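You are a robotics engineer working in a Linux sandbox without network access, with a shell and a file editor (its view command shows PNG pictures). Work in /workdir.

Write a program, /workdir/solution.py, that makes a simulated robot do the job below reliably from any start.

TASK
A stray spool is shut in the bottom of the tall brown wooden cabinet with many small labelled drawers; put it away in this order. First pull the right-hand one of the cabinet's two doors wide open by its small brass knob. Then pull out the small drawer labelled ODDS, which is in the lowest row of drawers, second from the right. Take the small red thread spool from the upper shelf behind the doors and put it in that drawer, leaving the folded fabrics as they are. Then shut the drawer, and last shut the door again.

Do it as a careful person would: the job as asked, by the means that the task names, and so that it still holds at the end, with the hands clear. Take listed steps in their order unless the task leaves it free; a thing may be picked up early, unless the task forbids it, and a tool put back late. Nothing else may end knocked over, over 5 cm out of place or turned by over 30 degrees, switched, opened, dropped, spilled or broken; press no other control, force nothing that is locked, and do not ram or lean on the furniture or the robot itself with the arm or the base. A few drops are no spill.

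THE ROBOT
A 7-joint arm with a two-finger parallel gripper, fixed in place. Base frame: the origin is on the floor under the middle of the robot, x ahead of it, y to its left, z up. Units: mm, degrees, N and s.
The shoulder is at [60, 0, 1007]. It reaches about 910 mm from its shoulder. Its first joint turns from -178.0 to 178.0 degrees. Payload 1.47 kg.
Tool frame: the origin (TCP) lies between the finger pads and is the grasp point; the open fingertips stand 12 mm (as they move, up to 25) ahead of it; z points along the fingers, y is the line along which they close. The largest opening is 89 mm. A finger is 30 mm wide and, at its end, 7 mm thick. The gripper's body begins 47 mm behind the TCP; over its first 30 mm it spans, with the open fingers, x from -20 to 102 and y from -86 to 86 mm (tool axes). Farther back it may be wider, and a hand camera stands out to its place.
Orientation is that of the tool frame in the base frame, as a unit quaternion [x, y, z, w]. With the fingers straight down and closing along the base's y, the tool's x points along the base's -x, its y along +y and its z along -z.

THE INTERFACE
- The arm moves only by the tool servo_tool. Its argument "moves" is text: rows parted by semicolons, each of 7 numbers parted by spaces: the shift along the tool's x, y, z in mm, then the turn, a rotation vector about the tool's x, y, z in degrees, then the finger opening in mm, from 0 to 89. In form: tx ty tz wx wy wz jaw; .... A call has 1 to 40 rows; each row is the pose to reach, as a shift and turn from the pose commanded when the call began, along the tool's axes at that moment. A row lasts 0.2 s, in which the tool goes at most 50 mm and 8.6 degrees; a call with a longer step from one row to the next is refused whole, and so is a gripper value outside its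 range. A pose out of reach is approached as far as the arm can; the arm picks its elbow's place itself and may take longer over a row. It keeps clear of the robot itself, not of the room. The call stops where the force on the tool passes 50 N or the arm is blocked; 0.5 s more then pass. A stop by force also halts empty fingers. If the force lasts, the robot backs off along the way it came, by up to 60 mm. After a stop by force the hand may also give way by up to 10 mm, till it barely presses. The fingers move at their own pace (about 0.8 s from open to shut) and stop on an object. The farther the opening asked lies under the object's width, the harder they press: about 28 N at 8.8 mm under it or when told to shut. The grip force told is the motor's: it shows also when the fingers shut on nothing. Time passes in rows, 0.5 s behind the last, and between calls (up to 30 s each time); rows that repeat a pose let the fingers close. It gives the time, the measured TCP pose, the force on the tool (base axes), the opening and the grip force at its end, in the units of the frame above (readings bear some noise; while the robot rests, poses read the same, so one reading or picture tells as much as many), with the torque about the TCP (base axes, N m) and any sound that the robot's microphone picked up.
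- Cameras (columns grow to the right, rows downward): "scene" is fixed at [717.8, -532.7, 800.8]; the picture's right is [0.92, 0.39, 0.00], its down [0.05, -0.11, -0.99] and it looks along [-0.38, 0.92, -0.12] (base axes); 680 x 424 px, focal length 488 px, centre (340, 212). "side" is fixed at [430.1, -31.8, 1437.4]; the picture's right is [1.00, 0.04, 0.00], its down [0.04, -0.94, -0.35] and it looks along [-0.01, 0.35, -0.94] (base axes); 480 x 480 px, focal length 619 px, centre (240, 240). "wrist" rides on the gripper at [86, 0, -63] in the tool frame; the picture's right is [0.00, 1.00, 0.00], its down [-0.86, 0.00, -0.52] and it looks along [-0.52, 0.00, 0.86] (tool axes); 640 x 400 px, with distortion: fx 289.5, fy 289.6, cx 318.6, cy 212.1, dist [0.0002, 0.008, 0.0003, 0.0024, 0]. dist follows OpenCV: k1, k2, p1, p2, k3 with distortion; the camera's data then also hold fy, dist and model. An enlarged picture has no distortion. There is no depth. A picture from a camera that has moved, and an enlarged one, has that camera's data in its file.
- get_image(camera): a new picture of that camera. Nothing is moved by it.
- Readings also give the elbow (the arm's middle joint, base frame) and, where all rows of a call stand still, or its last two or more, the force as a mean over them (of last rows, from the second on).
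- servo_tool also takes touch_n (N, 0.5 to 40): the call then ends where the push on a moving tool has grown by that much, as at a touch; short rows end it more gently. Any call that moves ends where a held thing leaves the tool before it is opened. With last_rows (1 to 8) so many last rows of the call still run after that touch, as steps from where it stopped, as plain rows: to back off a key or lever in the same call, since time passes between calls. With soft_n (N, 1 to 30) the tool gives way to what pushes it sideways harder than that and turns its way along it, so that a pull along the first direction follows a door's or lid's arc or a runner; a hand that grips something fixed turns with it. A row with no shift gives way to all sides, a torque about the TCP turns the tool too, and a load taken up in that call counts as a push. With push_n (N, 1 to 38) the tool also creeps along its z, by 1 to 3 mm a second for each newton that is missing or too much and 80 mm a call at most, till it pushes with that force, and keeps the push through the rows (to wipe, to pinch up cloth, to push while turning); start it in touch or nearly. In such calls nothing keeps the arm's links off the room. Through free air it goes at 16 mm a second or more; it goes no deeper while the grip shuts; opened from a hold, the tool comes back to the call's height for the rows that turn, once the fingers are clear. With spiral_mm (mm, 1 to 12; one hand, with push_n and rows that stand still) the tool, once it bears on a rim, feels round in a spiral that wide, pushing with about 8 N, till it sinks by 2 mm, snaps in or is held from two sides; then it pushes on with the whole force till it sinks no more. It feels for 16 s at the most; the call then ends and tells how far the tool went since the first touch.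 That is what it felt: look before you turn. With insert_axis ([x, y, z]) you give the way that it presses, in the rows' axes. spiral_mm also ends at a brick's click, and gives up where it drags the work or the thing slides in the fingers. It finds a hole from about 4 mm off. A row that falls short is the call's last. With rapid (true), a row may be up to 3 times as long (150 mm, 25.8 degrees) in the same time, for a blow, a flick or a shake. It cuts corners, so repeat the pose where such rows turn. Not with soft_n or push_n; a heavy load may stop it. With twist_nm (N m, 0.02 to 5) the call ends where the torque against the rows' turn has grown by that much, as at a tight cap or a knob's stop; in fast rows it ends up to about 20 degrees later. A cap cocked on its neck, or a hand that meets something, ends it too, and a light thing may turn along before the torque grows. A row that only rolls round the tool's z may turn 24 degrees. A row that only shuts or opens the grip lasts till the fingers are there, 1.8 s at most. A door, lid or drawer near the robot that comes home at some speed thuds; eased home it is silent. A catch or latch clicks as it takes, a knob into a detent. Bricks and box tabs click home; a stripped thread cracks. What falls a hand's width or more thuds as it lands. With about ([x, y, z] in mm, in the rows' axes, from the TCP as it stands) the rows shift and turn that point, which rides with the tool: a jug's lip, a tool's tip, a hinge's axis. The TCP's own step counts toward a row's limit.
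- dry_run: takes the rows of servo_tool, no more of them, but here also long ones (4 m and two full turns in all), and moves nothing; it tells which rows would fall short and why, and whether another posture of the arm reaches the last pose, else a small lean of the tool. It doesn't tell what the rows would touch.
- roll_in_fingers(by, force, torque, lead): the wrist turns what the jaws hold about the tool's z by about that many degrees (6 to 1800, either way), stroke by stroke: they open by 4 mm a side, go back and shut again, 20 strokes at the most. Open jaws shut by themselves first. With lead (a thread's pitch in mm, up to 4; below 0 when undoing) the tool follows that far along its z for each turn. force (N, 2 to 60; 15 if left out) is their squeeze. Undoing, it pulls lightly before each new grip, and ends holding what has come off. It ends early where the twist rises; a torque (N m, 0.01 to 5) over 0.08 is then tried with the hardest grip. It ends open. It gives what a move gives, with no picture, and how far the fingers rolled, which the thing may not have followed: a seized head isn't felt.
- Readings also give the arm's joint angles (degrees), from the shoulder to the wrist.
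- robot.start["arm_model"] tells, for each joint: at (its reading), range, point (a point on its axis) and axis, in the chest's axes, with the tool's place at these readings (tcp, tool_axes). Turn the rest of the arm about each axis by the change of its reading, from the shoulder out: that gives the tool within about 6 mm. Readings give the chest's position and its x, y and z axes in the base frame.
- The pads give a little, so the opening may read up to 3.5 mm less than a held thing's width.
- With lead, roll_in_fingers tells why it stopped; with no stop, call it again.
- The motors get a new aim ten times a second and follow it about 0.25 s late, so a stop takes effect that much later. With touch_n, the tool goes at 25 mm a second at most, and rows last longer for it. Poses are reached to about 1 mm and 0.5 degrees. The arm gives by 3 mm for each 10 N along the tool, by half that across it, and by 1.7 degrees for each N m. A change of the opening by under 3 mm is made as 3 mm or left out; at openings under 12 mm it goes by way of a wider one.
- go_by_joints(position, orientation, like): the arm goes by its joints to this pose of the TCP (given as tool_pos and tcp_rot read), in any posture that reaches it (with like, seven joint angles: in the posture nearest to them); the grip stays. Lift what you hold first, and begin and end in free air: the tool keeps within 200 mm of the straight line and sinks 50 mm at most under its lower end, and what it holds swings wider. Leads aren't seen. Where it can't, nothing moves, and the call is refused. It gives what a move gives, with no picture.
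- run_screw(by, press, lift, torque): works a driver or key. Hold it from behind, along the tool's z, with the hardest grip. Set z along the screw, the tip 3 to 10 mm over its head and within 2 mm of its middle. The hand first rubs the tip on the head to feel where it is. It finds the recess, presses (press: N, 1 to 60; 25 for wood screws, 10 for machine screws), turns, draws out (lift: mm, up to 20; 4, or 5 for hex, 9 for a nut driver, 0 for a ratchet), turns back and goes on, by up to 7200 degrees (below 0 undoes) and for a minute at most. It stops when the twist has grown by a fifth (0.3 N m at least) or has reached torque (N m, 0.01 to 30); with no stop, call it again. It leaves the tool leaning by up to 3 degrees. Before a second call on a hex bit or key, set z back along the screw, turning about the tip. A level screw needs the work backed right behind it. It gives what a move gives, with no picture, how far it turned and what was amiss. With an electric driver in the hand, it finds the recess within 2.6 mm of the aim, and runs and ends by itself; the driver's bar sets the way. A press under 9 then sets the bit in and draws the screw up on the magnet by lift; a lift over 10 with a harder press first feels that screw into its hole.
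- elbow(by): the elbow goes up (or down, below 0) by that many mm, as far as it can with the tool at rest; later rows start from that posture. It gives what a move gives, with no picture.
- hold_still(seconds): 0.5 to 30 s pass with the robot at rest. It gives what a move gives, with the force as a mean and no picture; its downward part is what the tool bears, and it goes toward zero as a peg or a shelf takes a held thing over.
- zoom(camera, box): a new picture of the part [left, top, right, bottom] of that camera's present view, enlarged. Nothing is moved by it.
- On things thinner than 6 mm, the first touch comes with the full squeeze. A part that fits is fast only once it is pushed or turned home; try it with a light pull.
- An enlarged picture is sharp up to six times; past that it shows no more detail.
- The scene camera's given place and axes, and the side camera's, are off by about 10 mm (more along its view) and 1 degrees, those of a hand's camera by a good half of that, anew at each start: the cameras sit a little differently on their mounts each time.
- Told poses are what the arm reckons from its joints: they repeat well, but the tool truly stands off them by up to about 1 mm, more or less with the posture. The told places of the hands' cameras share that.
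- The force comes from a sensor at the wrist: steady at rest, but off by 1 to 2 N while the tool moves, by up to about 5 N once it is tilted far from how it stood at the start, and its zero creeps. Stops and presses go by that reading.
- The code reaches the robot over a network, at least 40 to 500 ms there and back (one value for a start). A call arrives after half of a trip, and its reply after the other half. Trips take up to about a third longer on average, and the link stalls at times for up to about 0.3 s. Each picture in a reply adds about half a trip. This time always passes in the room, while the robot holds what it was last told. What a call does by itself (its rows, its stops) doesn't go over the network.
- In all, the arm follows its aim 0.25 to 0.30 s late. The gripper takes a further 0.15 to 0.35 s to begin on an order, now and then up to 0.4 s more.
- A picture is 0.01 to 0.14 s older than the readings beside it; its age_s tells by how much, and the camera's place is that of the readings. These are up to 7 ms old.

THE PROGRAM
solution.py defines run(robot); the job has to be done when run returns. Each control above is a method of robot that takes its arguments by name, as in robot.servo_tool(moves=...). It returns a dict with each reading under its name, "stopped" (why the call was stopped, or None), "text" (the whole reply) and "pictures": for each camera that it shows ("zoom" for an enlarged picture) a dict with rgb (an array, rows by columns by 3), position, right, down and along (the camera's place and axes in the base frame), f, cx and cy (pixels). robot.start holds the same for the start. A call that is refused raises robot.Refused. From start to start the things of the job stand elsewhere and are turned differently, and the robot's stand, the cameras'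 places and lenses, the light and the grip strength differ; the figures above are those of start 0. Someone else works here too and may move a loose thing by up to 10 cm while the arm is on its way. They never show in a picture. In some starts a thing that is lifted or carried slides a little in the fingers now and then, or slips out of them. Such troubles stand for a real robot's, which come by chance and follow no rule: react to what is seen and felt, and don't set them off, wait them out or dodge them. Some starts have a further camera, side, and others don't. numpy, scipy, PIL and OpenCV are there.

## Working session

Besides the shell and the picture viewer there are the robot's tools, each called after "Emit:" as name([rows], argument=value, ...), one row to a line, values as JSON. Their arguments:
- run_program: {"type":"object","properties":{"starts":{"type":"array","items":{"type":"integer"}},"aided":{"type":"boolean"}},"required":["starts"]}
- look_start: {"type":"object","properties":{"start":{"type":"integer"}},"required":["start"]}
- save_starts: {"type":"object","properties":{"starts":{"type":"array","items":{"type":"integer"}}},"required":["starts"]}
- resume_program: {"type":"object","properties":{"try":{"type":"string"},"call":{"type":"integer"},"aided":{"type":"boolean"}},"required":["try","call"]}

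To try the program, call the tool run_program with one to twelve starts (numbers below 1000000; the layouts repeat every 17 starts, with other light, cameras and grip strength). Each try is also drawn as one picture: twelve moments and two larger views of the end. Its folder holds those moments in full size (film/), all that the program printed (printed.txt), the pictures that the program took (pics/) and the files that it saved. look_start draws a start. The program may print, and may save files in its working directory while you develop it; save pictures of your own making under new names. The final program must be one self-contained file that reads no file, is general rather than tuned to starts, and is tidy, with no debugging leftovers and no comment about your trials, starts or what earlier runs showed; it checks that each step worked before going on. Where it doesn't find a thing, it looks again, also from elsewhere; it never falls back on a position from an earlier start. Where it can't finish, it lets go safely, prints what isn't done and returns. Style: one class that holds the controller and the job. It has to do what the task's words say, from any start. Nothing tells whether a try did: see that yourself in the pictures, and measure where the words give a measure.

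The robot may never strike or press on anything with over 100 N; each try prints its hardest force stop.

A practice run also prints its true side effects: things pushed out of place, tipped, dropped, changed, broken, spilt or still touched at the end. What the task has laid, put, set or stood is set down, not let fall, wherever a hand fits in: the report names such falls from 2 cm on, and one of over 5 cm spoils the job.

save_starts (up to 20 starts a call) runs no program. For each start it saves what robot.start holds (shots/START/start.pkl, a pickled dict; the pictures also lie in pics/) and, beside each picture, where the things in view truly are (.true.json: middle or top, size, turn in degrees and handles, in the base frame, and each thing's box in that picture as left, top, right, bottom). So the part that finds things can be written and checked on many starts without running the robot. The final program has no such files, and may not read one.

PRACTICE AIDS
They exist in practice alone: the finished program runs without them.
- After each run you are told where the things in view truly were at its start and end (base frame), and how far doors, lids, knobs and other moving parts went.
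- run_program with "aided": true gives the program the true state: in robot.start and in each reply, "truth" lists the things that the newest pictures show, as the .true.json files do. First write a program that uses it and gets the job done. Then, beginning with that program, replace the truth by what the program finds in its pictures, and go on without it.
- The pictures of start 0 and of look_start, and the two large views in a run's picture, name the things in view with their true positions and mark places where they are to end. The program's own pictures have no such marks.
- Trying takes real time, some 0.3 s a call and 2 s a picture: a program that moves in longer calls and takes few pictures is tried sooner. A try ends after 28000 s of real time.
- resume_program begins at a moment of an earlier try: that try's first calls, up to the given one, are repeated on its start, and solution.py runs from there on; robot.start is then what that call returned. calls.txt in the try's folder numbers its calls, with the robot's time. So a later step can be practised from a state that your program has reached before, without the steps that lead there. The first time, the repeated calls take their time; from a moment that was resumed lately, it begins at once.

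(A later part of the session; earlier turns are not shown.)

```bash
cd /workdir && cat mk.sh && wc -l dev/*.py && cat dev/head.py dev/motion.py
```

```text
#!/bin/sh
cd /workdir; cat dev/head.py dev/motion.py dev/sight.py dev/job.py > solution.py
[ "$1" = clean ] || cat dev/trace.py >> solution.py
   40 dev/diag.py
   24 dev/e1.py
    9 dev/e2.py
   40 dev/e3.py
   16 dev/e4.py
   24 dev/e5.py
   21 dev/fake.py
  162 dev/head.py
  310 dev/job.py
   37 dev/kin.py
   52 dev/lib.py
  273 dev/motion.py
  233 dev/sight.py
   25 dev/t_carry.py
    7 dev/t_carry2.py
   21 dev/t_carry3.py
   20 dev/t_map.py
   52 dev/trace.py
   14 dev/util.py
   15 dev/watch.py
 1395 total
"""Put the red spool from the cabinet's cupboard into the drawer ODDS.

Cabinet frame: u runs to the right along the front, d into the cabinet, z up;
the origin is on the floor under the middle of the front. Poses are 4 x 4
matrices in the base frame. Units are mm, degrees and N.
"""
from contextlib import suppress
from itertools import product

import cv2
import numpy as np
from scipy.ndimage import map_coordinates
from scipy.optimize import least_squares
from scipy.spatial.transform import Rotation

# The cabinet's build, in its own frame.
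HINGE = np.array([299.0, 0.0, 0.0])
DOOR_KNOB = np.array([40.0, -24.0, 550.0])
DRAWER_KNOB = np.array([120.0, -20.0, 727.3])
DRAWER_PITCH = 120.0
COLUMNS = DRAWER_PITCH * np.arange(-2, 3)
ROWS = 761.0 + 85.1 * np.arange(6)
LABELS = np.array([(u, 0.0, z) for z in ROWS for u in COLUMNS])
LABEL_HALF = np.array([40.5, 8.5])
SHELF_TOP = 380.0
SHELF_EDGE = 18.0
FABRIC_TOP = 413.0
DRAWER_FLOOR = 709.0
DRAWER_RIM = 763.0
DOOR_WIDE = 96.0
DRAWER_OUT = 138.0

KNOB_WIDTHS = (15.0, 28.0)
TRAVEL = {"door": 100.0, "drawer": 144.0}
TOLERANCE = {"door": 2.0, "drawer": 7.0}

SPOOL_RADIUS = 15.0
SPOOL_HALF = 22.0
SPOOL_WIDTHS = (22.0, 48.0)
SPOOL_LIKENESS = 0.6

# Holds on the spool: the height aimed at over its middle, and how far past that the fingertips go.
HOLDS = [(8, 11), (10, 9), (14, 7), (18, 4), (6, 0), (9, 0), (11.5, 0), (14, 0)]
LYING_HOLDS = [(6, 10), (6, 6), (5, 2)]
FIRM_BITE = 13.0

ELBOW_STRAIGHT = 22.9
LONGEST_HOP = 15.0

# Obstacles as boxes (low corner, high corner).
JAMBS = [((-320, 0, 0), (0, 18, 692)), ((299, 0, 0), (320, 400, 692))]
CARCASS = JAMBS + [((-320, 0, 692), (320, 400, 1800)), ((-320, SHELF_EDGE, 0), (299, 400, SHELF_TOP)),
                   ((-320, 74, 0), (230, 400, FABRIC_TOP)), ((-52, -36, 538), (-28, 0, 562)),
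                   ((108, -24, 801), (132, 0, 1800))]
CARCASS += [((u - 12, -24, 716), (u + 12, 0, 1800)) for u in (-240, -120, 0, 240)]
DOOR = [((0, 0, 65), (299, 18, 692)), ((28, -36, 538), (52, 0, 562))]
DRAWER = [((61, 0, 699), (179, 11, 779)), ((61, 0, 699), (179, 160, DRAWER_FLOOR)),
          ((61, 0, 699), (72, 160, 764)), ((168, 0, 699), (179, 160, 764)),
          ((108, -24, 716), (132, 0, 739))]
STAND = [((-210, -130, 675), (165, 260, 742)), ((-85, -85, 0), (85, 85, 680)),
         ((12, -48, 740), (108, 48, 1000)), ((-170, 175, 740), (-90, 255, 1700))]

# The arm as balls (link, x, y, z from the shoulder with all joints at zero, radius).
ARM = [(1, 0, 0, 0, 62), (2, 0, 0, 110, 55), (2, 0, 0, 190, 52),
       (3, 52, 0, 293, 56), (3, 52, 35, 293, 52), (3, 20, 20, 235, 52),
       (4, 52, -60, 293, 54), (4, 10, -60, 350, 54), (4, -20, -45, 378, 52),
       (4, -25, 0, 393, 50), (4, -25, 0, 453, 46),
       (5, -25, -10, 513, 44), (5, -25, -45, 570, 44), (5, -25, -60, 635, 46),
       (6, -25, 14, 635, 48), (6, -63, 0, 635, 48), (6, -101, 0, 632, 48),
       (6, -101, 0, 683, 43), (6, -101, 0, 723, 43)]
# The gripper's body and camera as balls (x, y, z in the tool frame, radius).
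HAND = [(0, 14, -122, 38), (0, -14, -122, 38), (0, 24, -88, 30), (0, -24, -88, 30),
        (-38, 0, -106, 21), (-38, 0, -92, 21), (91, 0, -73, 23), (68, 0, -95, 10), (50, 0, -108, 10)]
HAND += [(x, y, -59, 14) for x in (-11, 11) for y in (-37, -12, 12, 37)]


class Unfinished(Exception):
    """A step could not be done."""


def pose_of(position, axes):
    pose = np.eye(4)
    pose[:3, :3], pose[:3, 3] = axes, position
    return pose


def turn_z(degrees):
    return Rotation.from_euler("z", degrees, degrees=True).as_matrix()


def shifted(pose, x=0.0, y=0.0, z=0.0):
    """The pose moved along its own axes."""
    return pose @ pose_of((x, y, z), np.eye(3))


def raised(pose, height):
    return pose_of((0, 0, height), np.eye(3)) @ pose


def drawn_back(pose, distance):
    """The tool pose drawn back between the fingers' planes, rising by 25 degrees at the most."""
    flatter = max(np.arcsin(-pose[2, 2]) - np.radians(25), 0)
    return shifted(pose, x=distance * np.sin(flatter), z=-distance * np.cos(flatter))


def carry(pose, points):
    """Points given in the pose's frame, in the frame that the pose is given in."""
    return np.asarray(points, float) @ pose[:3, :3].T + pose[:3, 3]


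def poses_between(first, second, count):
    """Evenly spaced poses on the straight way from the first to the second, the first left out."""
    turn = Rotation.from_matrix(first[:3, :3].T @ second[:3, :3]).as_rotvec()
    shares = np.arange(1, count + 1)[:, None] / count
    return [pose_of(position, first[:3, :3] @ axes) for position, axes in
            zip(first[:3, 3] + shares * (second - first)[:3, 3], Rotation.from_rotvec(shares * turn).as_matrix())]


def stages_along(postures):
    """The straight joint moves between the postures, cut into hops."""
    return [stage for first, second in zip(postures, postures[1:])
            for stage in np.linspace(first, second, 2 + int(np.abs(second - first).max() / LONGEST_HOP))[1:]]


def box_gap(points, boxes):
    """Signed distance from each point to the nearest of the boxes."""
    gap = np.full(points.shape[:-1], np.inf)
    for low, high in boxes:
        x, y, z = (np.abs(points[..., i] - (low[i] + high[i]) / 2) - (high[i] - low[i]) / 2 for i in range(3))
        deepest = np.maximum(np.maximum(x, y), z)
        outside = np.sqrt(np.maximum(x, 0) ** 2 + np.maximum(y, 0) ** 2 + np.maximum(z, 0) ** 2)
        gap = np.minimum(gap, outside + np.minimum(deepest, 0))
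    return gap


def fingertip(opening):
    """How far the fingertips stand ahead of the TCP; they swing on 55 mm links."""
    return np.sqrt(55.0 ** 2 - (opening / 2 - 9) ** 2) - 30.0


def band_edges(profile):
    """Where a profile first rises through, and last falls through, the middle of its range."""
    above = profile - (np.percentile(profile, 60) + min(profile[:3].mean(), profile[-3:].mean())) / 2
    inside = np.nonzero(above[1:-1] > 0)[0] + 1
    if not len(inside):
        return np.zeros(2)
    first, last = inside[0], inside[-1]
    return np.array([first - above[first] / max(above[first] - above[first - 1], above[first]),
                     last + above[last] / max(above[last] - above[last + 1], above[last])])


def unit(vectors):
    return vectors / (np.linalg.norm(vectors, axis=-1, keepdims=True) + 1e-9)


def spool_colours(rgb):
    """How red and how pale each pixel is, from 0 to 1."""
    red, green, blue = cv2.GaussianBlur(rgb, (0, 0), 0.7).transpose(2, 0, 1) + 3
    redness = np.clip((0.52 - green / red) / 0.17, 0, 1) * np.clip((blue / green - 0.5) / 0.2, 0, 1)
    paleness = np.clip((green / red - 0.62) / 0.2, 0, 1) * np.clip((green / np.median(green) - 1.0) / 0.7, 0, 1)
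    return redness * np.clip((red - 15) / 20, 0, 1), paleness


class SpoolJob:
    """The arm's controller and the job that it does."""

    def __init__(self, robot):
        self.robot = robot
        self.reading = robot.start
        self.aim = self.tool()
        self.jaw = float(robot.start["gripper_width"])
        self.random = np.random.default_rng(0)
        self.read_arm_model(robot.start)
        self.cabinet = np.eye(4)
        self.mount = np.zeros(6)
        self.state = {"door": 0.0, "drawer": 0.0}
        self.route_gap = 70.0
        self.holding = None

    # ------------------------------------------------------------ kinematics

    def read_arm_model(self, start):
        model = start["arm_model"]
        chest = pose_of(start["chest position"], np.array(start["chest axes"]).T)
        self.limits = np.array(model["range"], float)
        self.zero = np.array(model["at"], float)
        self.pivots = carry(chest, model["point"])
        self.axes = np.array(model["axis"]) @ chest[:3, :3].T
        self.axes /= np.linalg.norm(self.axes, axis=1, keepdims=True)
        self.twists = np.zeros((7, 4, 4))
        for twist, pivot, axis in zip(self.twists, self.pivots, self.axes):
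            twist[:3, :3] = np.cross(np.eye(3), axis)
            twist[:3, 3] = np.cross(pivot, axis)
        self.flange = chest @ pose_of(model["tcp"], Rotation.from_matrix(np.array(model["tool_axes"]).T).as_matrix())
        upright = self.links(np.zeros((1, 7)))[0]
        self.arm_balls = np.array([carry(np.linalg.inv(upright[link - 1]), self.pivots[0] + (x, y, z))
                                   for link, x, y, z, _ in ARM])

    def links(self, postures):
        """For each posture, how each of the seven links has moved from the model's posture."""
        angles = np.radians(postures - self.zero)[:, :, None, None]
        moves = np.eye(4) + np.sin(angles) * self.twists + (1 - np.cos(angles)) * (self.twists @ self.twists)
        for i in range(1, 7):
            moves[:, i] = moves[:, i - 1] @ moves[:, i]
        return moves

    def tool_at(self, postures):
        return self.links(np.atleast_2d(postures))[:, 6] @ self.flange

    def track(self, postures, goals, rounds):
        """Bring postures to tool poses by least joint motion, as the servo does; also gives the misses."""
        for _ in range(rounds + 1):
            links = self.links(postures)
            tool = links[:, 6] @ self.flange
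            turn = Rotation.from_matrix(goals[:, :3, :3] @ tool[:, :3, :3].transpose(0, 2, 1)).as_rotvec()
            error = np.hstack([(goals[:, :3, 3] - tool[:, :3, 3]) / 300, turn])
            axes = np.einsum("njab,jb->nja", links[..., :3, :3], self.axes)
            pivots = np.einsum("njab,jb->nja", links[..., :3, :3], self.pivots) + links[..., :3, 3]
            rates = np.concatenate([np.cross(axes, tool[:, None, :3, 3] - pivots) / 300, axes], axis=2)
            gram = rates.transpose(0, 2, 1) @ rates + 4e-4 * np.eye(6)
            step = np.degrees(rates @ np.linalg.solve(gram, error[..., None]))[..., 0]
            postures = postures + step / np.maximum(1, np.abs(step).max(axis=1, keepdims=True) / 20)
        return postures, 300 * np.linalg.norm(error, axis=1)

    def clearance(self, postures, jaw, state=None, fingers=True):
        """The least gap between the arm and the cabinet, the stand or itself, for each posture."""
        state = state or self.state
        door, drawer = np.radians(state["door"]), state["drawer"]
        half, tip = jaw / 2, fingertip(jaw)
        hand = HAND + [(0, side * (half + out), tip - back, 11) for side in (-1, 1) for out, back in ((39, 72), (23, 59))]
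        hand += [(0, side * (half + 8), tip - 46, 13) for side in (-1, 1)]
        if fingers:
            hand += [(x, side * (half + 5), tip - back, 8) for x in (-8, 8) for side in (-1, 1) for back in (7, 25)]
            hand += [(0, 0, 17, 27)] * (self.holding is not None)
        hand = np.array(hand, float)
        link = np.array([ball[0] for ball in ARM] + [7] * len(hand))
        radii = np.r_[[ball[4] for ball in ARM], hand[:, 3]]
        rest = np.vstack([self.arm_balls, carry(self.flange, hand[:, :3])])
        links = self.links(postures)
        centres = np.concatenate([rest[link == i + 1] @ links[:, i, :3, :3].transpose(0, 2, 1) + links[:, None, i, :3, 3]
                                  for i in range(7)], axis=1)
        local = carry(np.linalg.inv(self.cabinet), centres)
        u, d, z = local[..., 0], local[..., 1], local[..., 2]
        on_door = np.stack([HINGE[0] + (u - HINGE[0]) * np.cos(door) + d * np.sin(door),
                            d * np.cos(door) - (u - HINGE[0]) * np.sin(door), z], axis=-1)
        gaps = np.minimum(box_gap(local, CARCASS), box_gap(on_door, DOOR))
        gaps = np.minimum(gaps, box_gap(np.stack([u, d + drawer, z], axis=-1), DRAWER))
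        outer = link > 2
        gaps[:, outer] = np.minimum(gaps[:, outer], box_gap(centres[:, outer], STAND))
        near, far = np.nonzero((link[None] - link[:, None] >= 3) & (link[None] >= 5) & (radii[None] > 20))
        between = np.linalg.norm(centres[:, near] - centres[:, far], axis=2) - radii[near] - radii[far]
        return np.minimum((gaps - radii).min(axis=1), between.min(axis=1))

    def joint_room(self, postures):
        """Degrees left to the nearest joint limit."""
        return np.minimum(postures - self.limits[:, 0], self.limits[:, 1] - postures).min(axis=-1)

    # -------------------------------------------------------------- planning

    def place(self, point, heading, pitch, roll):
        """A tool pose at a point of the cabinet frame.

        Heading 0 points into the cabinet, pitch tips the fingers down, and
        roll 0 has the camera above them.
        """
        level = np.array([[0.0, 1.0, 0.0], [0.0, 0.0, 1.0], [1.0, 0.0, 0.0]])
        tilt = Rotation.from_euler("x", -pitch, degrees=True).as_matrix()
        return self.cabinet @ pose_of(point, turn_z(heading) @ tilt @ level @ turn_z(roll))

    def rate_paths(self, postures, paths, jaw, states=None, calm=np.inf):
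        """Follow tool paths from given postures in thought; gives each one's merit, -inf where it can't be done.

        A joint that turns by more than calm from one pose to the next lowers the merit.
        """
        gap, room, bend, miss = (np.full(len(postures), 1e3) for _ in range(4))
        swing = np.zeros(len(postures))
        for k in range(paths.shape[1]):
            before, (postures, off) = postures, self.track(postures, paths[:, k], 5)
            swing = np.maximum(swing, np.abs(postures - before).max(axis=1))
            gap = np.minimum(gap, self.clearance(postures, jaw, states and states[k], fingers=False))
            room = np.minimum(room, self.joint_room(postures))
            bend = np.minimum(bend, postures[:, 3] - ELBOW_STRAIGHT)
            miss = np.minimum(miss, -off)
        merit = np.minimum(gap, 30) + np.minimum(room, 20) + 0.5 * np.minimum(bend, 30)
        merit -= 3 * np.maximum(12 - gap, 0) + 3 * np.maximum(8 - room, 0) + np.maximum(swing - calm, 0)
        return np.where((gap > 2) & (room > 0.5) & (bend > 2) & (miss > -1.5), merit, -np.inf)

    def can_follow(self, path, jaw, states=None):
        return np.isfinite(self.rate_paths(self.posture()[None], np.array([path]), jaw, states)[0])

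    def rank_ways(self, paths, jaw, states=None, costs=None):
        """Pairs (index of a tool path, posture to begin it in), the best first."""
        paths = np.array(paths)
        here = self.posture()
        index = np.arange(max(600, 10 * len(paths))) % len(paths)
        bearing = np.degrees(np.arctan2(*(paths[index, 0, :2, 3] - self.pivots[0, :2]).T[::-1]))
        seeds = self.random.uniform((-50, 10, -70, 50, -170, -60, -170), (50, 90, 70, 150, 170, 90, 170), (len(index), 7))
        seeds[:, 0] += bearing
        seeds[:len(paths)] = here
        postures, miss = self.track(seeds, paths[index, 0], 30)
        middle = self.limits.mean(axis=1)
        postures = (postures - middle + 180) % 360 + middle - 180
        keep = (miss < 1) & (self.joint_room(postures) > 0.5) & (postures[:, 1] > -45) & (np.abs(postures[:, 2]) < 110)
        index, postures = index[keep], postures[keep]
        if not len(index):
            return []
        merit = self.rate_paths(postures, paths[index], jaw, states)
        merit -= 0.06 * np.linalg.norm(postures - here, axis=1) + (0 if costs is None else np.array(costs)[index])
        merit -= 2 * np.maximum(15 - self.clearance(postures, jaw), 0)
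        return [(index[i], postures[i]) for i in np.argsort(-merit) if np.isfinite(merit[i])]

    def route(self, goal, jaw):
        """Postures from here to the goal, with straight joint moves clear of everything between them; or None."""
        start = self.posture()
        ends = self.clearance(np.array([start, goal]), jaw)

        def along(vias, count):
            knots = np.concatenate([np.tile(start, (len(vias), 1, 1)), vias, np.tile(goal, (len(vias), 1, 1))], axis=1)
            share = np.linspace(0, 1, count)[:, None]
            postures = (knots[:, :-1, None] * (1 - share) + knots[:, 1:, None] * share).reshape(len(vias), -1, 7)
            gaps = self.clearance(postures.reshape(-1, 7), jaw).reshape(len(vias), -1)
            wanted = np.minimum(ends[0] + 0.4 * np.abs(postures - start).max(axis=2),
                                ends[1] + 0.4 * np.abs(postures - goal).max(axis=2))
            lack = np.maximum(np.minimum(wanted, self.route_gap) - gaps, 0)
            return knots, lack, (gaps - np.minimum(wanted - 3, 18)).min(axis=1)

        knots, lack, _ = along(np.zeros((1, 0, 7)), 60)
        if lack.max() < 3:
            return knots[0]
        for count in (1, 2, 3, 2, 3):
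            mean = np.linspace(start, goal, count + 2)[1:-1]
            spread = np.tile([25.0, 20, 25, 20, 25, 25, 25], (count, 1))
            best = mean
            for _ in range(10):
                vias = mean + spread * self.random.normal(size=(100, count, 7))
                vias[0] = best
                vias = np.clip(vias, self.limits[:, 0] + 8, self.limits[:, 1] - 8)
                knots, lack, _ = along(vias, 24 // (count + 1) + 3)
                length = np.linalg.norm(np.diff(knots, axis=1) * (1, 1, 1, 1, 0.6, 0.6, 0.6), axis=2).sum(axis=1)
                elite = vias[np.argsort(lack.max(axis=1) + 2 * lack.mean(axis=1) + 0.08 * length)[:12]]
                best, mean, spread = elite[0], elite.mean(axis=0), 0.35 * spread + 0.7 * elite.std(axis=0)
            knots, _, spare = along(best[None], 50)
            if spare[0] > 0:
                return knots[0]
        return None

    # ---------------------------------------------------------------- moving

    def tool(self):
        return pose_of(self.reading["tool_pos"], Rotation.from_quat(self.reading["tcp_rot"]).as_matrix())

    def posture(self):
        return np.array(self.reading["joint angles"], float)

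    def force(self):
        return np.array(self.reading["ft_force"], float)

    def hop(self, goal):
        """One joint move. It has to be short, or the robot may reach the pose in another posture."""
        tool = self.tool_at(goal)[0]
        try:
            self.reading = self.robot.go_by_joints(position=tool[:3, 3].tolist(), like=goal.tolist(),
                                                   orientation=Rotation.from_matrix(tool[:3, :3]).as_quat().tolist())
        except self.robot.Refused:
            return False
        self.aim = self.tool()
        return not self.reading["stopped"]

    def travel(self, goal, jaw):
        """Go to a posture round the obstacles, planning anew if the arm strays from the planned way."""
        for _ in range(4):
            knots = self.route(goal, jaw)
            if knots is None:
                return False
            for stage in stages_along(knots):
                gaps = self.clearance(np.linspace(self.posture(), stage, 12), jaw)
                if gaps.min() < min(gaps[0], gaps[-1], 18) - 5 or np.abs(stage - self.posture()).max() > 2 * LONGEST_HOP:
                    break
                if not self.hop(stage) or self.lost_spool():
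                    return False
            else:
                return True
        return False

    def begin(self, paths, jaw, states=None, costs=None):
        """Go to the start of the tool path that the arm can follow best; gives that path's index, or None."""
        ways = self.rank_ways(paths, jaw, states, costs)
        for index, posture in ways[:2] + ways[4:40:8]:
            if self.holding is None and self.jaw > jaw:
                self.set_jaw(jaw)
            if self.travel(posture, jaw) and self.can_follow(paths[index], jaw, states):
                if self.holding is None:
                    self.set_jaw(jaw)
                return index
            if self.lost_spool():
                break
        return None

    def glide(self, poses, step=30.0, jaw=None, **options):
        """Servo through the poses on straight lines and come to rest; False if the arm was stopped."""
        self.jaw = self.jaw if jaw is None else jaw
        stops, last = [], self.aim
        for pose in poses:
            turn = np.degrees(Rotation.from_matrix(last[:3, :3].T @ pose[:3, :3]).magnitude())
            count = np.ceil(max(np.linalg.norm((pose - last)[:3, 3]) / step, turn / 5, 1))
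            stops += poses_between(last, pose, int(count))
            last = pose
        stops.append(last)
        for first in range(0, len(stops), 40):
            part = stops[first:first + 40]
            rows = [(*move[:3, 3], *Rotation.from_matrix(move[:3, :3]).as_rotvec(degrees=True), self.jaw)
                    for move in np.linalg.inv(self.aim) @ np.array(part)]
            self.reading = self.robot.servo_tool(
                moves="; ".join(" ".join(f"{value:.3f}" for value in row) for row in rows), **options)
            if self.reading["stopped"]:
                self.aim = self.tool()
                return False
            self.aim = part[-1]
        return True

    def set_jaw(self, opening):
        if abs(opening - self.jaw) > 1:
            self.glide([self.aim], jaw=opening)

    def grips(self, widths):
        return widths[0] < self.reading["gripper_width"] < widths[1]

    def lost_spool(self):
        return self.holding is not None and not self.grips(SPOOL_WIDTHS)

    def close_on(self, widths):
        """Shut the fingers; tells whether they hold something of such a width."""
        self.glide([self.aim] * 2, jaw=0.0)
        return self.grips(widths)
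```

```bash
cd /workdir && cat dev/sight.py
```

```text
    # ---------------------------------------------------------------- seeing

    def picture(self, camera="wrist"):
        return self.view_of(self.robot.get_image(camera=camera)["pictures"][camera], camera == "wrist")

    def view_of(self, picture, on_hand):
        """A picture freed of distortion, with its lens matrix and the camera's told pose."""
        lens = np.array([[picture["f"], 0, picture["cx"]], [0, picture.get("fy", picture["f"]), picture["cy"]], [0, 0, 1]])
        rgb = np.asarray(picture["rgb"], np.float32)
        if picture.get("dist") is not None:
            maps = cv2.initUndistortRectifyMap(lens, np.array(picture["dist"], float), None, lens, rgb.shape[1::-1], cv2.CV_32FC1)
            rgb = cv2.remap(rgb, *maps, cv2.INTER_LINEAR, borderMode=cv2.BORDER_REPLICATE)
        axes = Rotation.from_matrix(np.array([picture["right"], picture["down"], picture["along"]]).T).as_matrix()
        return {"rgb": rgb, "lens": lens, "told": pose_of(picture["position"], axes), "on_hand": on_hand}

    def eye(self, view, cabinet=None, mount=None):
        """The camera's pose in the cabinet frame, with the hand camera's mounting error taken out."""
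        cabinet = self.cabinet if cabinet is None else cabinet
        mount = (self.mount if mount is None else mount) * view["on_hand"]
        error = pose_of(mount[:3], Rotation.from_rotvec(mount[3:], degrees=True).as_matrix())
        return np.linalg.inv(cabinet) @ view["told"] @ error

    def pixels(self, view, points, eye=None):
        """Where points of the cabinet frame show; those behind the camera fall far outside."""
        local = carry(np.linalg.inv(self.eye(view) if eye is None else eye), points) @ view["lens"].T
        return np.where(local[..., 2:] > 10, local[..., :2] / np.maximum(local[..., 2:], 10), -1e4)

    def sample(self, view, image, points):
        """The image's values at points of the cabinet frame, NaN outside the picture."""
        spots = self.pixels(view, points).reshape(-1, 2)
        values = map_coordinates(image, spots.T[::-1], order=1, cval=np.nan)
        return values.reshape(np.shape(points)[:-1])

    def label_spots(self, view):
        """Pixels at the middles of pale patches that have brown wood all round them."""
        rgb = cv2.GaussianBlur(view["rgb"], (0, 0), 0.7) + 4
        wood = ((rgb[..., 0] > 1.45 * rgb[..., 2]) & (rgb[..., 0] > 1.15 * rgb[..., 1])).astype(np.float32)
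        blue = np.log(rgb[..., 2] + 6)
        ground = cv2.GaussianBlur(blue * wood, (0, 0), 12) / (cv2.GaussianBlur(wood, (0, 0), 12) + 1e-4)
        pale = cv2.morphologyEx((blue > ground + 0.6).astype(np.uint8), cv2.MORPH_CLOSE, np.ones((3, 3), np.uint8))
        spots = []
        for outline in cv2.findContours(pale, cv2.RETR_EXTERNAL, cv2.CHAIN_APPROX_SIMPLE)[0]:
            hull = cv2.convexHull(outline)
            moments = cv2.moments(hull)
            if not 35 < moments["m00"] < 9000:
                continue
            patch = cv2.fillConvexPoly(np.zeros_like(pale), hull, 1)
            rim = cv2.dilate(patch, np.ones((9, 9), np.uint8)) > cv2.dilate(patch, np.ones((5, 5), np.uint8))
            red, _, blue_mean = rgb[patch > 0].mean(axis=0)
            if wood[rim].mean() > 0.6 and pale[patch > 0].mean() > 0.55 and blue_mean > 0.55 * red:
                spots.append((moments["m10"] / moments["m00"], moments["m01"] / moments["m00"]))
        return np.array(spots).reshape(-1, 2)

    def match_grid(self, view):
        """Fit the grid of labels to one picture; gives a score and the cabinet's pose."""
        spots = self.label_spots(view)
        if len(spots) < 5:
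            return 0.0, None
        height, width = view["rgb"].shape[:2]
        marks = np.ones((height, width), np.uint8)
        marks[tuple(np.round(spots).astype(int).T[::-1])] = 0
        distance = cv2.distanceTransform(marks, cv2.DIST_L2, 3)
        camera, focal = view["told"], view["lens"][0, 0]

        def shown(guesses):
            x, y, z, yaw = (guesses[:, i, None] for i in range(4))
            points = np.stack([x + LABELS[:, 0] * np.cos(np.radians(yaw)), y + LABELS[:, 0] * np.sin(np.radians(yaw)),
                               z + LABELS[:, 2]], axis=-1)
            return self.pixels(view, points, camera), np.linalg.norm(points - camera[:3, 3], axis=-1) / focal

        def score(guesses, slack):
            places, scale = shown(guesses)
            inside = ((places > 8) & (places < (width - 8, height - 8))).all(axis=-1)
            column, row = np.clip(np.round(places), 0, (width - 1, height - 1)).astype(int).transpose(2, 0, 1)
            hits = np.exp(-(distance[row, column] * scale / slack) ** 2)
            return ((1.4 * hits - 0.4) * inside).sum(axis=1)

        guesses = []
        for spot in spots[np.argsort(np.linalg.norm(spots - np.median(spots, axis=0), axis=1))[:6]]:
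            ray = camera[:3, :3] @ np.linalg.solve(view["lens"], (*spot, 1))
            ray /= np.linalg.norm(ray)
            facing = np.degrees(np.arctan2(ray[1], ray[0])) - 90
            reach, yaw, u = (grid.ravel() for grid in np.meshgrid(
                np.geomspace(200, 2000, 70), facing + np.arange(-78, 79, 3), COLUMNS))
            point = camera[:3, 3] + reach[:, None] * ray
            lift = point[:, 2] - ROWS[np.abs(point[:, 2, None] - ROWS).argmin(axis=1)]
            guesses.append(np.c_[point[:, 0] - u * np.cos(np.radians(yaw)), point[:, 1] - u * np.sin(np.radians(yaw)),
                                 lift, yaw][np.abs(lift) < 55])
        guesses = np.vstack(guesses)
        if not len(guesses):
            return 0.0, None
        fits = []
        for guess in guesses[np.argsort(-score(guesses, 16))[:12]]:
            for slack in (22, 12):
                places, scale = shown(guess[None])
                apart = np.linalg.norm(places[0][:, None] - spots, axis=2)
                used = apart.min(axis=1) * scale[0] < slack
                seen = spots[apart.argmin(axis=1)][used]
                if len(seen) >= 4:
                    guess = least_squares(lambda g: np.r_[(shown(g[None])[0][0][used] - seen).ravel(), g[2] / 20],
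                                          guess, loss="soft_l1", max_nfev=20).x
            fits.append(guess)
        scores = score(np.array(fits), 8) - (np.array(fits)[:, 2] / 30) ** 2
        x, y, _, yaw = fits[scores.argmax()]
        return scores.max(), pose_of((x, y, 0), turn_z(yaw))

    def label_middles(self, view):
        """Pairs (label's middle in the cabinet frame, its pixel) for the labels that show whole."""
        blue = np.log(view["rgb"][..., 2] + 10)
        across, up = np.arange(-70, 70.1, 0.5), np.arange(-38, 38.1, 0.5)
        grid = np.stack(np.broadcast_arrays(across[None], 0.0, up[:, None]), axis=-1)
        pairs = []
        for label in LABELS:
            patch = self.sample(view, blue, label + grid)
            if np.isfinite(patch).mean() < 0.5:
                continue
            wood, paper = np.nanpercentile(patch, (40, 95))
            pale = cv2.morphologyEx((patch > (wood + paper) / 2).astype(np.uint8), cv2.MORPH_CLOSE, np.ones((7, 7), np.uint8))
            for outline in cv2.findContours(pale, cv2.RETR_EXTERNAL, cv2.CHAIN_APPROX_SIMPLE)[0] if paper > wood + 0.5 else ():
                left, low, wide, high = cv2.boundingRect(outline)
                if (np.abs(np.array([wide, high]) / 4 - LABEL_HALF) > (4, 4)).any() or min(left, low) < 8:
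                    continue
                around = patch[low - 8:low + high + 8, left - 8:left + wide + 8]
                if around.shape != (high + 16, wide + 16) or np.isnan(around).any():
                    continue
                edges_u = across[left - 8] + 0.5 * band_edges(np.percentile(around[10:-10], 70, axis=0))
                edges_z = up[low - 8] + 0.5 * band_edges(np.percentile(around[:, 10:-10], 70, axis=1))
                if (np.abs(np.r_[np.diff(edges_u), np.diff(edges_z)] / 2 - LABEL_HALF) < (3, 2.5)).all():
                    pairs.append((label, self.pixels(view, label + (edges_u.mean(), 0, edges_z.mean()))))
        return pairs

    def fit_cabinet(self, views):
        """Refine the cabinet's pose and the hand camera's mounting together; gives the labels used and their scatter."""
        found = [(view, np.array([p[0] for p in pairs]), np.array([p[1] for p in pairs]))
                 for view in views for pairs in [self.label_middles(view)] if pairs]
        if not found:
            return 0, np.inf

        def moved(values):
            return self.cabinet @ pose_of((values[0], values[1], 0), turn_z(values[2]))

        def misses(values):
            seen = [(self.pixels(view, labels, self.eye(view, moved(values), values[3:])) - spots).ravel() / 0.5
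                    for view, labels, spots in found]
            return np.concatenate(seen + [values[:3] / (60, 60, 8), values[3:] / (3, 3, 4, 0.5, 0.5, 0.5)])

        fit = least_squares(misses, np.r_[0, 0, 0, self.mount], loss="soft_l1")
        self.cabinet, self.mount = moved(fit.x), fit.x[3:]
        return sum(len(labels) for _, labels, _ in found), 0.5 * np.sqrt(np.mean(fit.fun[:-9] ** 2))

    def brass_score(self, view, centres):
        """How much more like brass a knob-sized disc at each centre is than its surroundings."""
        red, green, blue = cv2.GaussianBlur(view["rgb"], (0, 0), 1).transpose(2, 0, 1)
        brass = (green - blue - 0.7 * (red - green)) / (red + green + blue + 40)
        sight = unit(centres - self.eye(view)[:3, 3])
        side = unit(np.cross(sight, (0, 0, 1)))
        angles = np.radians(np.arange(0, 360, 20))[:, None]
        circle = np.cos(angles) * side[:, None] + np.sin(angles) * np.cross(sight, side)[:, None]
        disc, ring = (sum(self.sample(view, brass, centres[:, None] + radius * circle).mean(axis=1) for radius in radii)
                      / len(radii) for radii in ((4, 6.5, 8.5), (13.5, 16)))
        return np.nan_to_num(disc - ring)

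    def knob(self, part, state):
        """The middle of the door's or the drawer's knob, and the heading that faces it."""
        if part == "door":
            return HINGE + turn_z(state) @ (DOOR_KNOB - HINGE), state
        return DRAWER_KNOB - (0, state, 0), 0.0

    def knob_state(self, view, part):
        """How far open the door or the drawer is, told by its knob; None if the knob doesn't show."""
        states = np.linspace(0, TRAVEL[part], 401)
        scores = self.brass_score(view, np.array([self.knob(part, state)[0] for state in states]))
        if scores.max() < 0.03:
            return None
        return states[np.argmax(scores - 0.004 * np.minimum(np.abs(states - self.state[part]) / TOLERANCE[part], 2))]

    def spool_score(self, views, centres, axes):
        """How well red thread between two pale flanges fits the views at each of these places, up to 1."""
        total = np.zeros(len(centres))
        centres, axes = centres[:, None], axes[:, None]
        for view in views:
            if "red" not in view:
                view["red"], view["pale"] = spool_colours(view["rgb"])
            toward = unit(self.eye(view)[:3, 3] - centres)
            facing = (toward * axes).sum(axis=2, keepdims=True)
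            front = unit(toward - facing * axes)
            side = np.cross(axes, front)
            near_end = np.where(facing < 0, -axes, axes)

            def mean_on(colour, radius, angles, heights):
                angle, height = np.array(list(product(np.radians(angles), heights))).T[:, :, None]
                points = centres + radius * (np.cos(angle) * front + np.sin(angle) * side) + height * near_end
                return np.nan_to_num(self.sample(view, view[colour], points)).mean(axis=1)

            thread = mean_on("red", 14.3, (-65, -30, 0, 30, 65), (-13.8, -7, 0, 7, 15))
            rims = mean_on("pale", SPOOL_RADIUS, (-55, -25, 0, 25, 55), (-18.5, 20))
            face = mean_on("pale", 13.5, range(0, 360, 40), (SPOOL_HALF,))
            beside = mean_on("red", 15.8, (-90, 90), (-12, -4, 4, 12))
            beyond = mean_on("red", 14.3, (-40, 0, 40), (-15.8, 17))
            total += np.sqrt(thread * (rims + face) / 2) - 0.2 * (beside + beyond)
        return total / len(views)

    def find_spool(self, views, low, high, floors):
        """The spool's middle and axis, standing or lying on one of the floors within a range of u and d; or None."""
        places = np.array(list(product(np.arange(low[0], high[0] + 1, 4.0), np.arange(low[1], high[1] + 1, 4.0))))
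        poses = [(floor + SPOOL_HALF, None) for floor in floors]
        poses += [(floor + SPOOL_RADIUS, yaw) for floor in floors for yaw in range(0, 180, 15)]
        reddish = cv2.dilate(spool_colours(views[-1]["rgb"])[0], np.ones((25, 25), np.uint8))

        def scores(guesses, height, lying):
            yaw = np.radians(guesses[:, 2])
            axes = np.c_[np.cos(yaw), np.sin(yaw), 0 * yaw] if lying else np.tile((0.0, 0.0, 1.0), (len(yaw), 1))
            centres = np.c_[guesses[:, :2], np.full(len(yaw), height)]
            return self.spool_score(views, centres, axes), centres, axes

        rough = []
        for height, yaw in poses:
            likely = places[self.sample(views[-1], reddish, np.c_[places, np.full(len(places), height)]) > 0.5]
            if len(likely):
                guesses = np.c_[likely, np.full(len(likely), yaw or 0)]
                fit = scores(guesses, height, yaw is not None)[0]
                rough.append((fit.max() + 0.1 * (yaw is None), guesses[fit.argmax()], height, yaw is not None))
        best, spool = SPOOL_LIKENESS, None
        for _, guess, height, lying in sorted(rough, key=lambda entry: -entry[0])[:4]:
            for step in (2.0, 1.0, 0.4):
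                steps = step * np.arange(-3, 4)
                guesses = guess + np.array(list(product(steps, steps, 2 * steps if lying else [0])))
                fit, centres, axes = scores(guesses, height, lying)
                guess = guesses[fit.argmax()]
            if fit.max() > best:
                best, spool = fit.max(), (centres[fit.argmax()], axes[fit.argmax()])
        return spool
```

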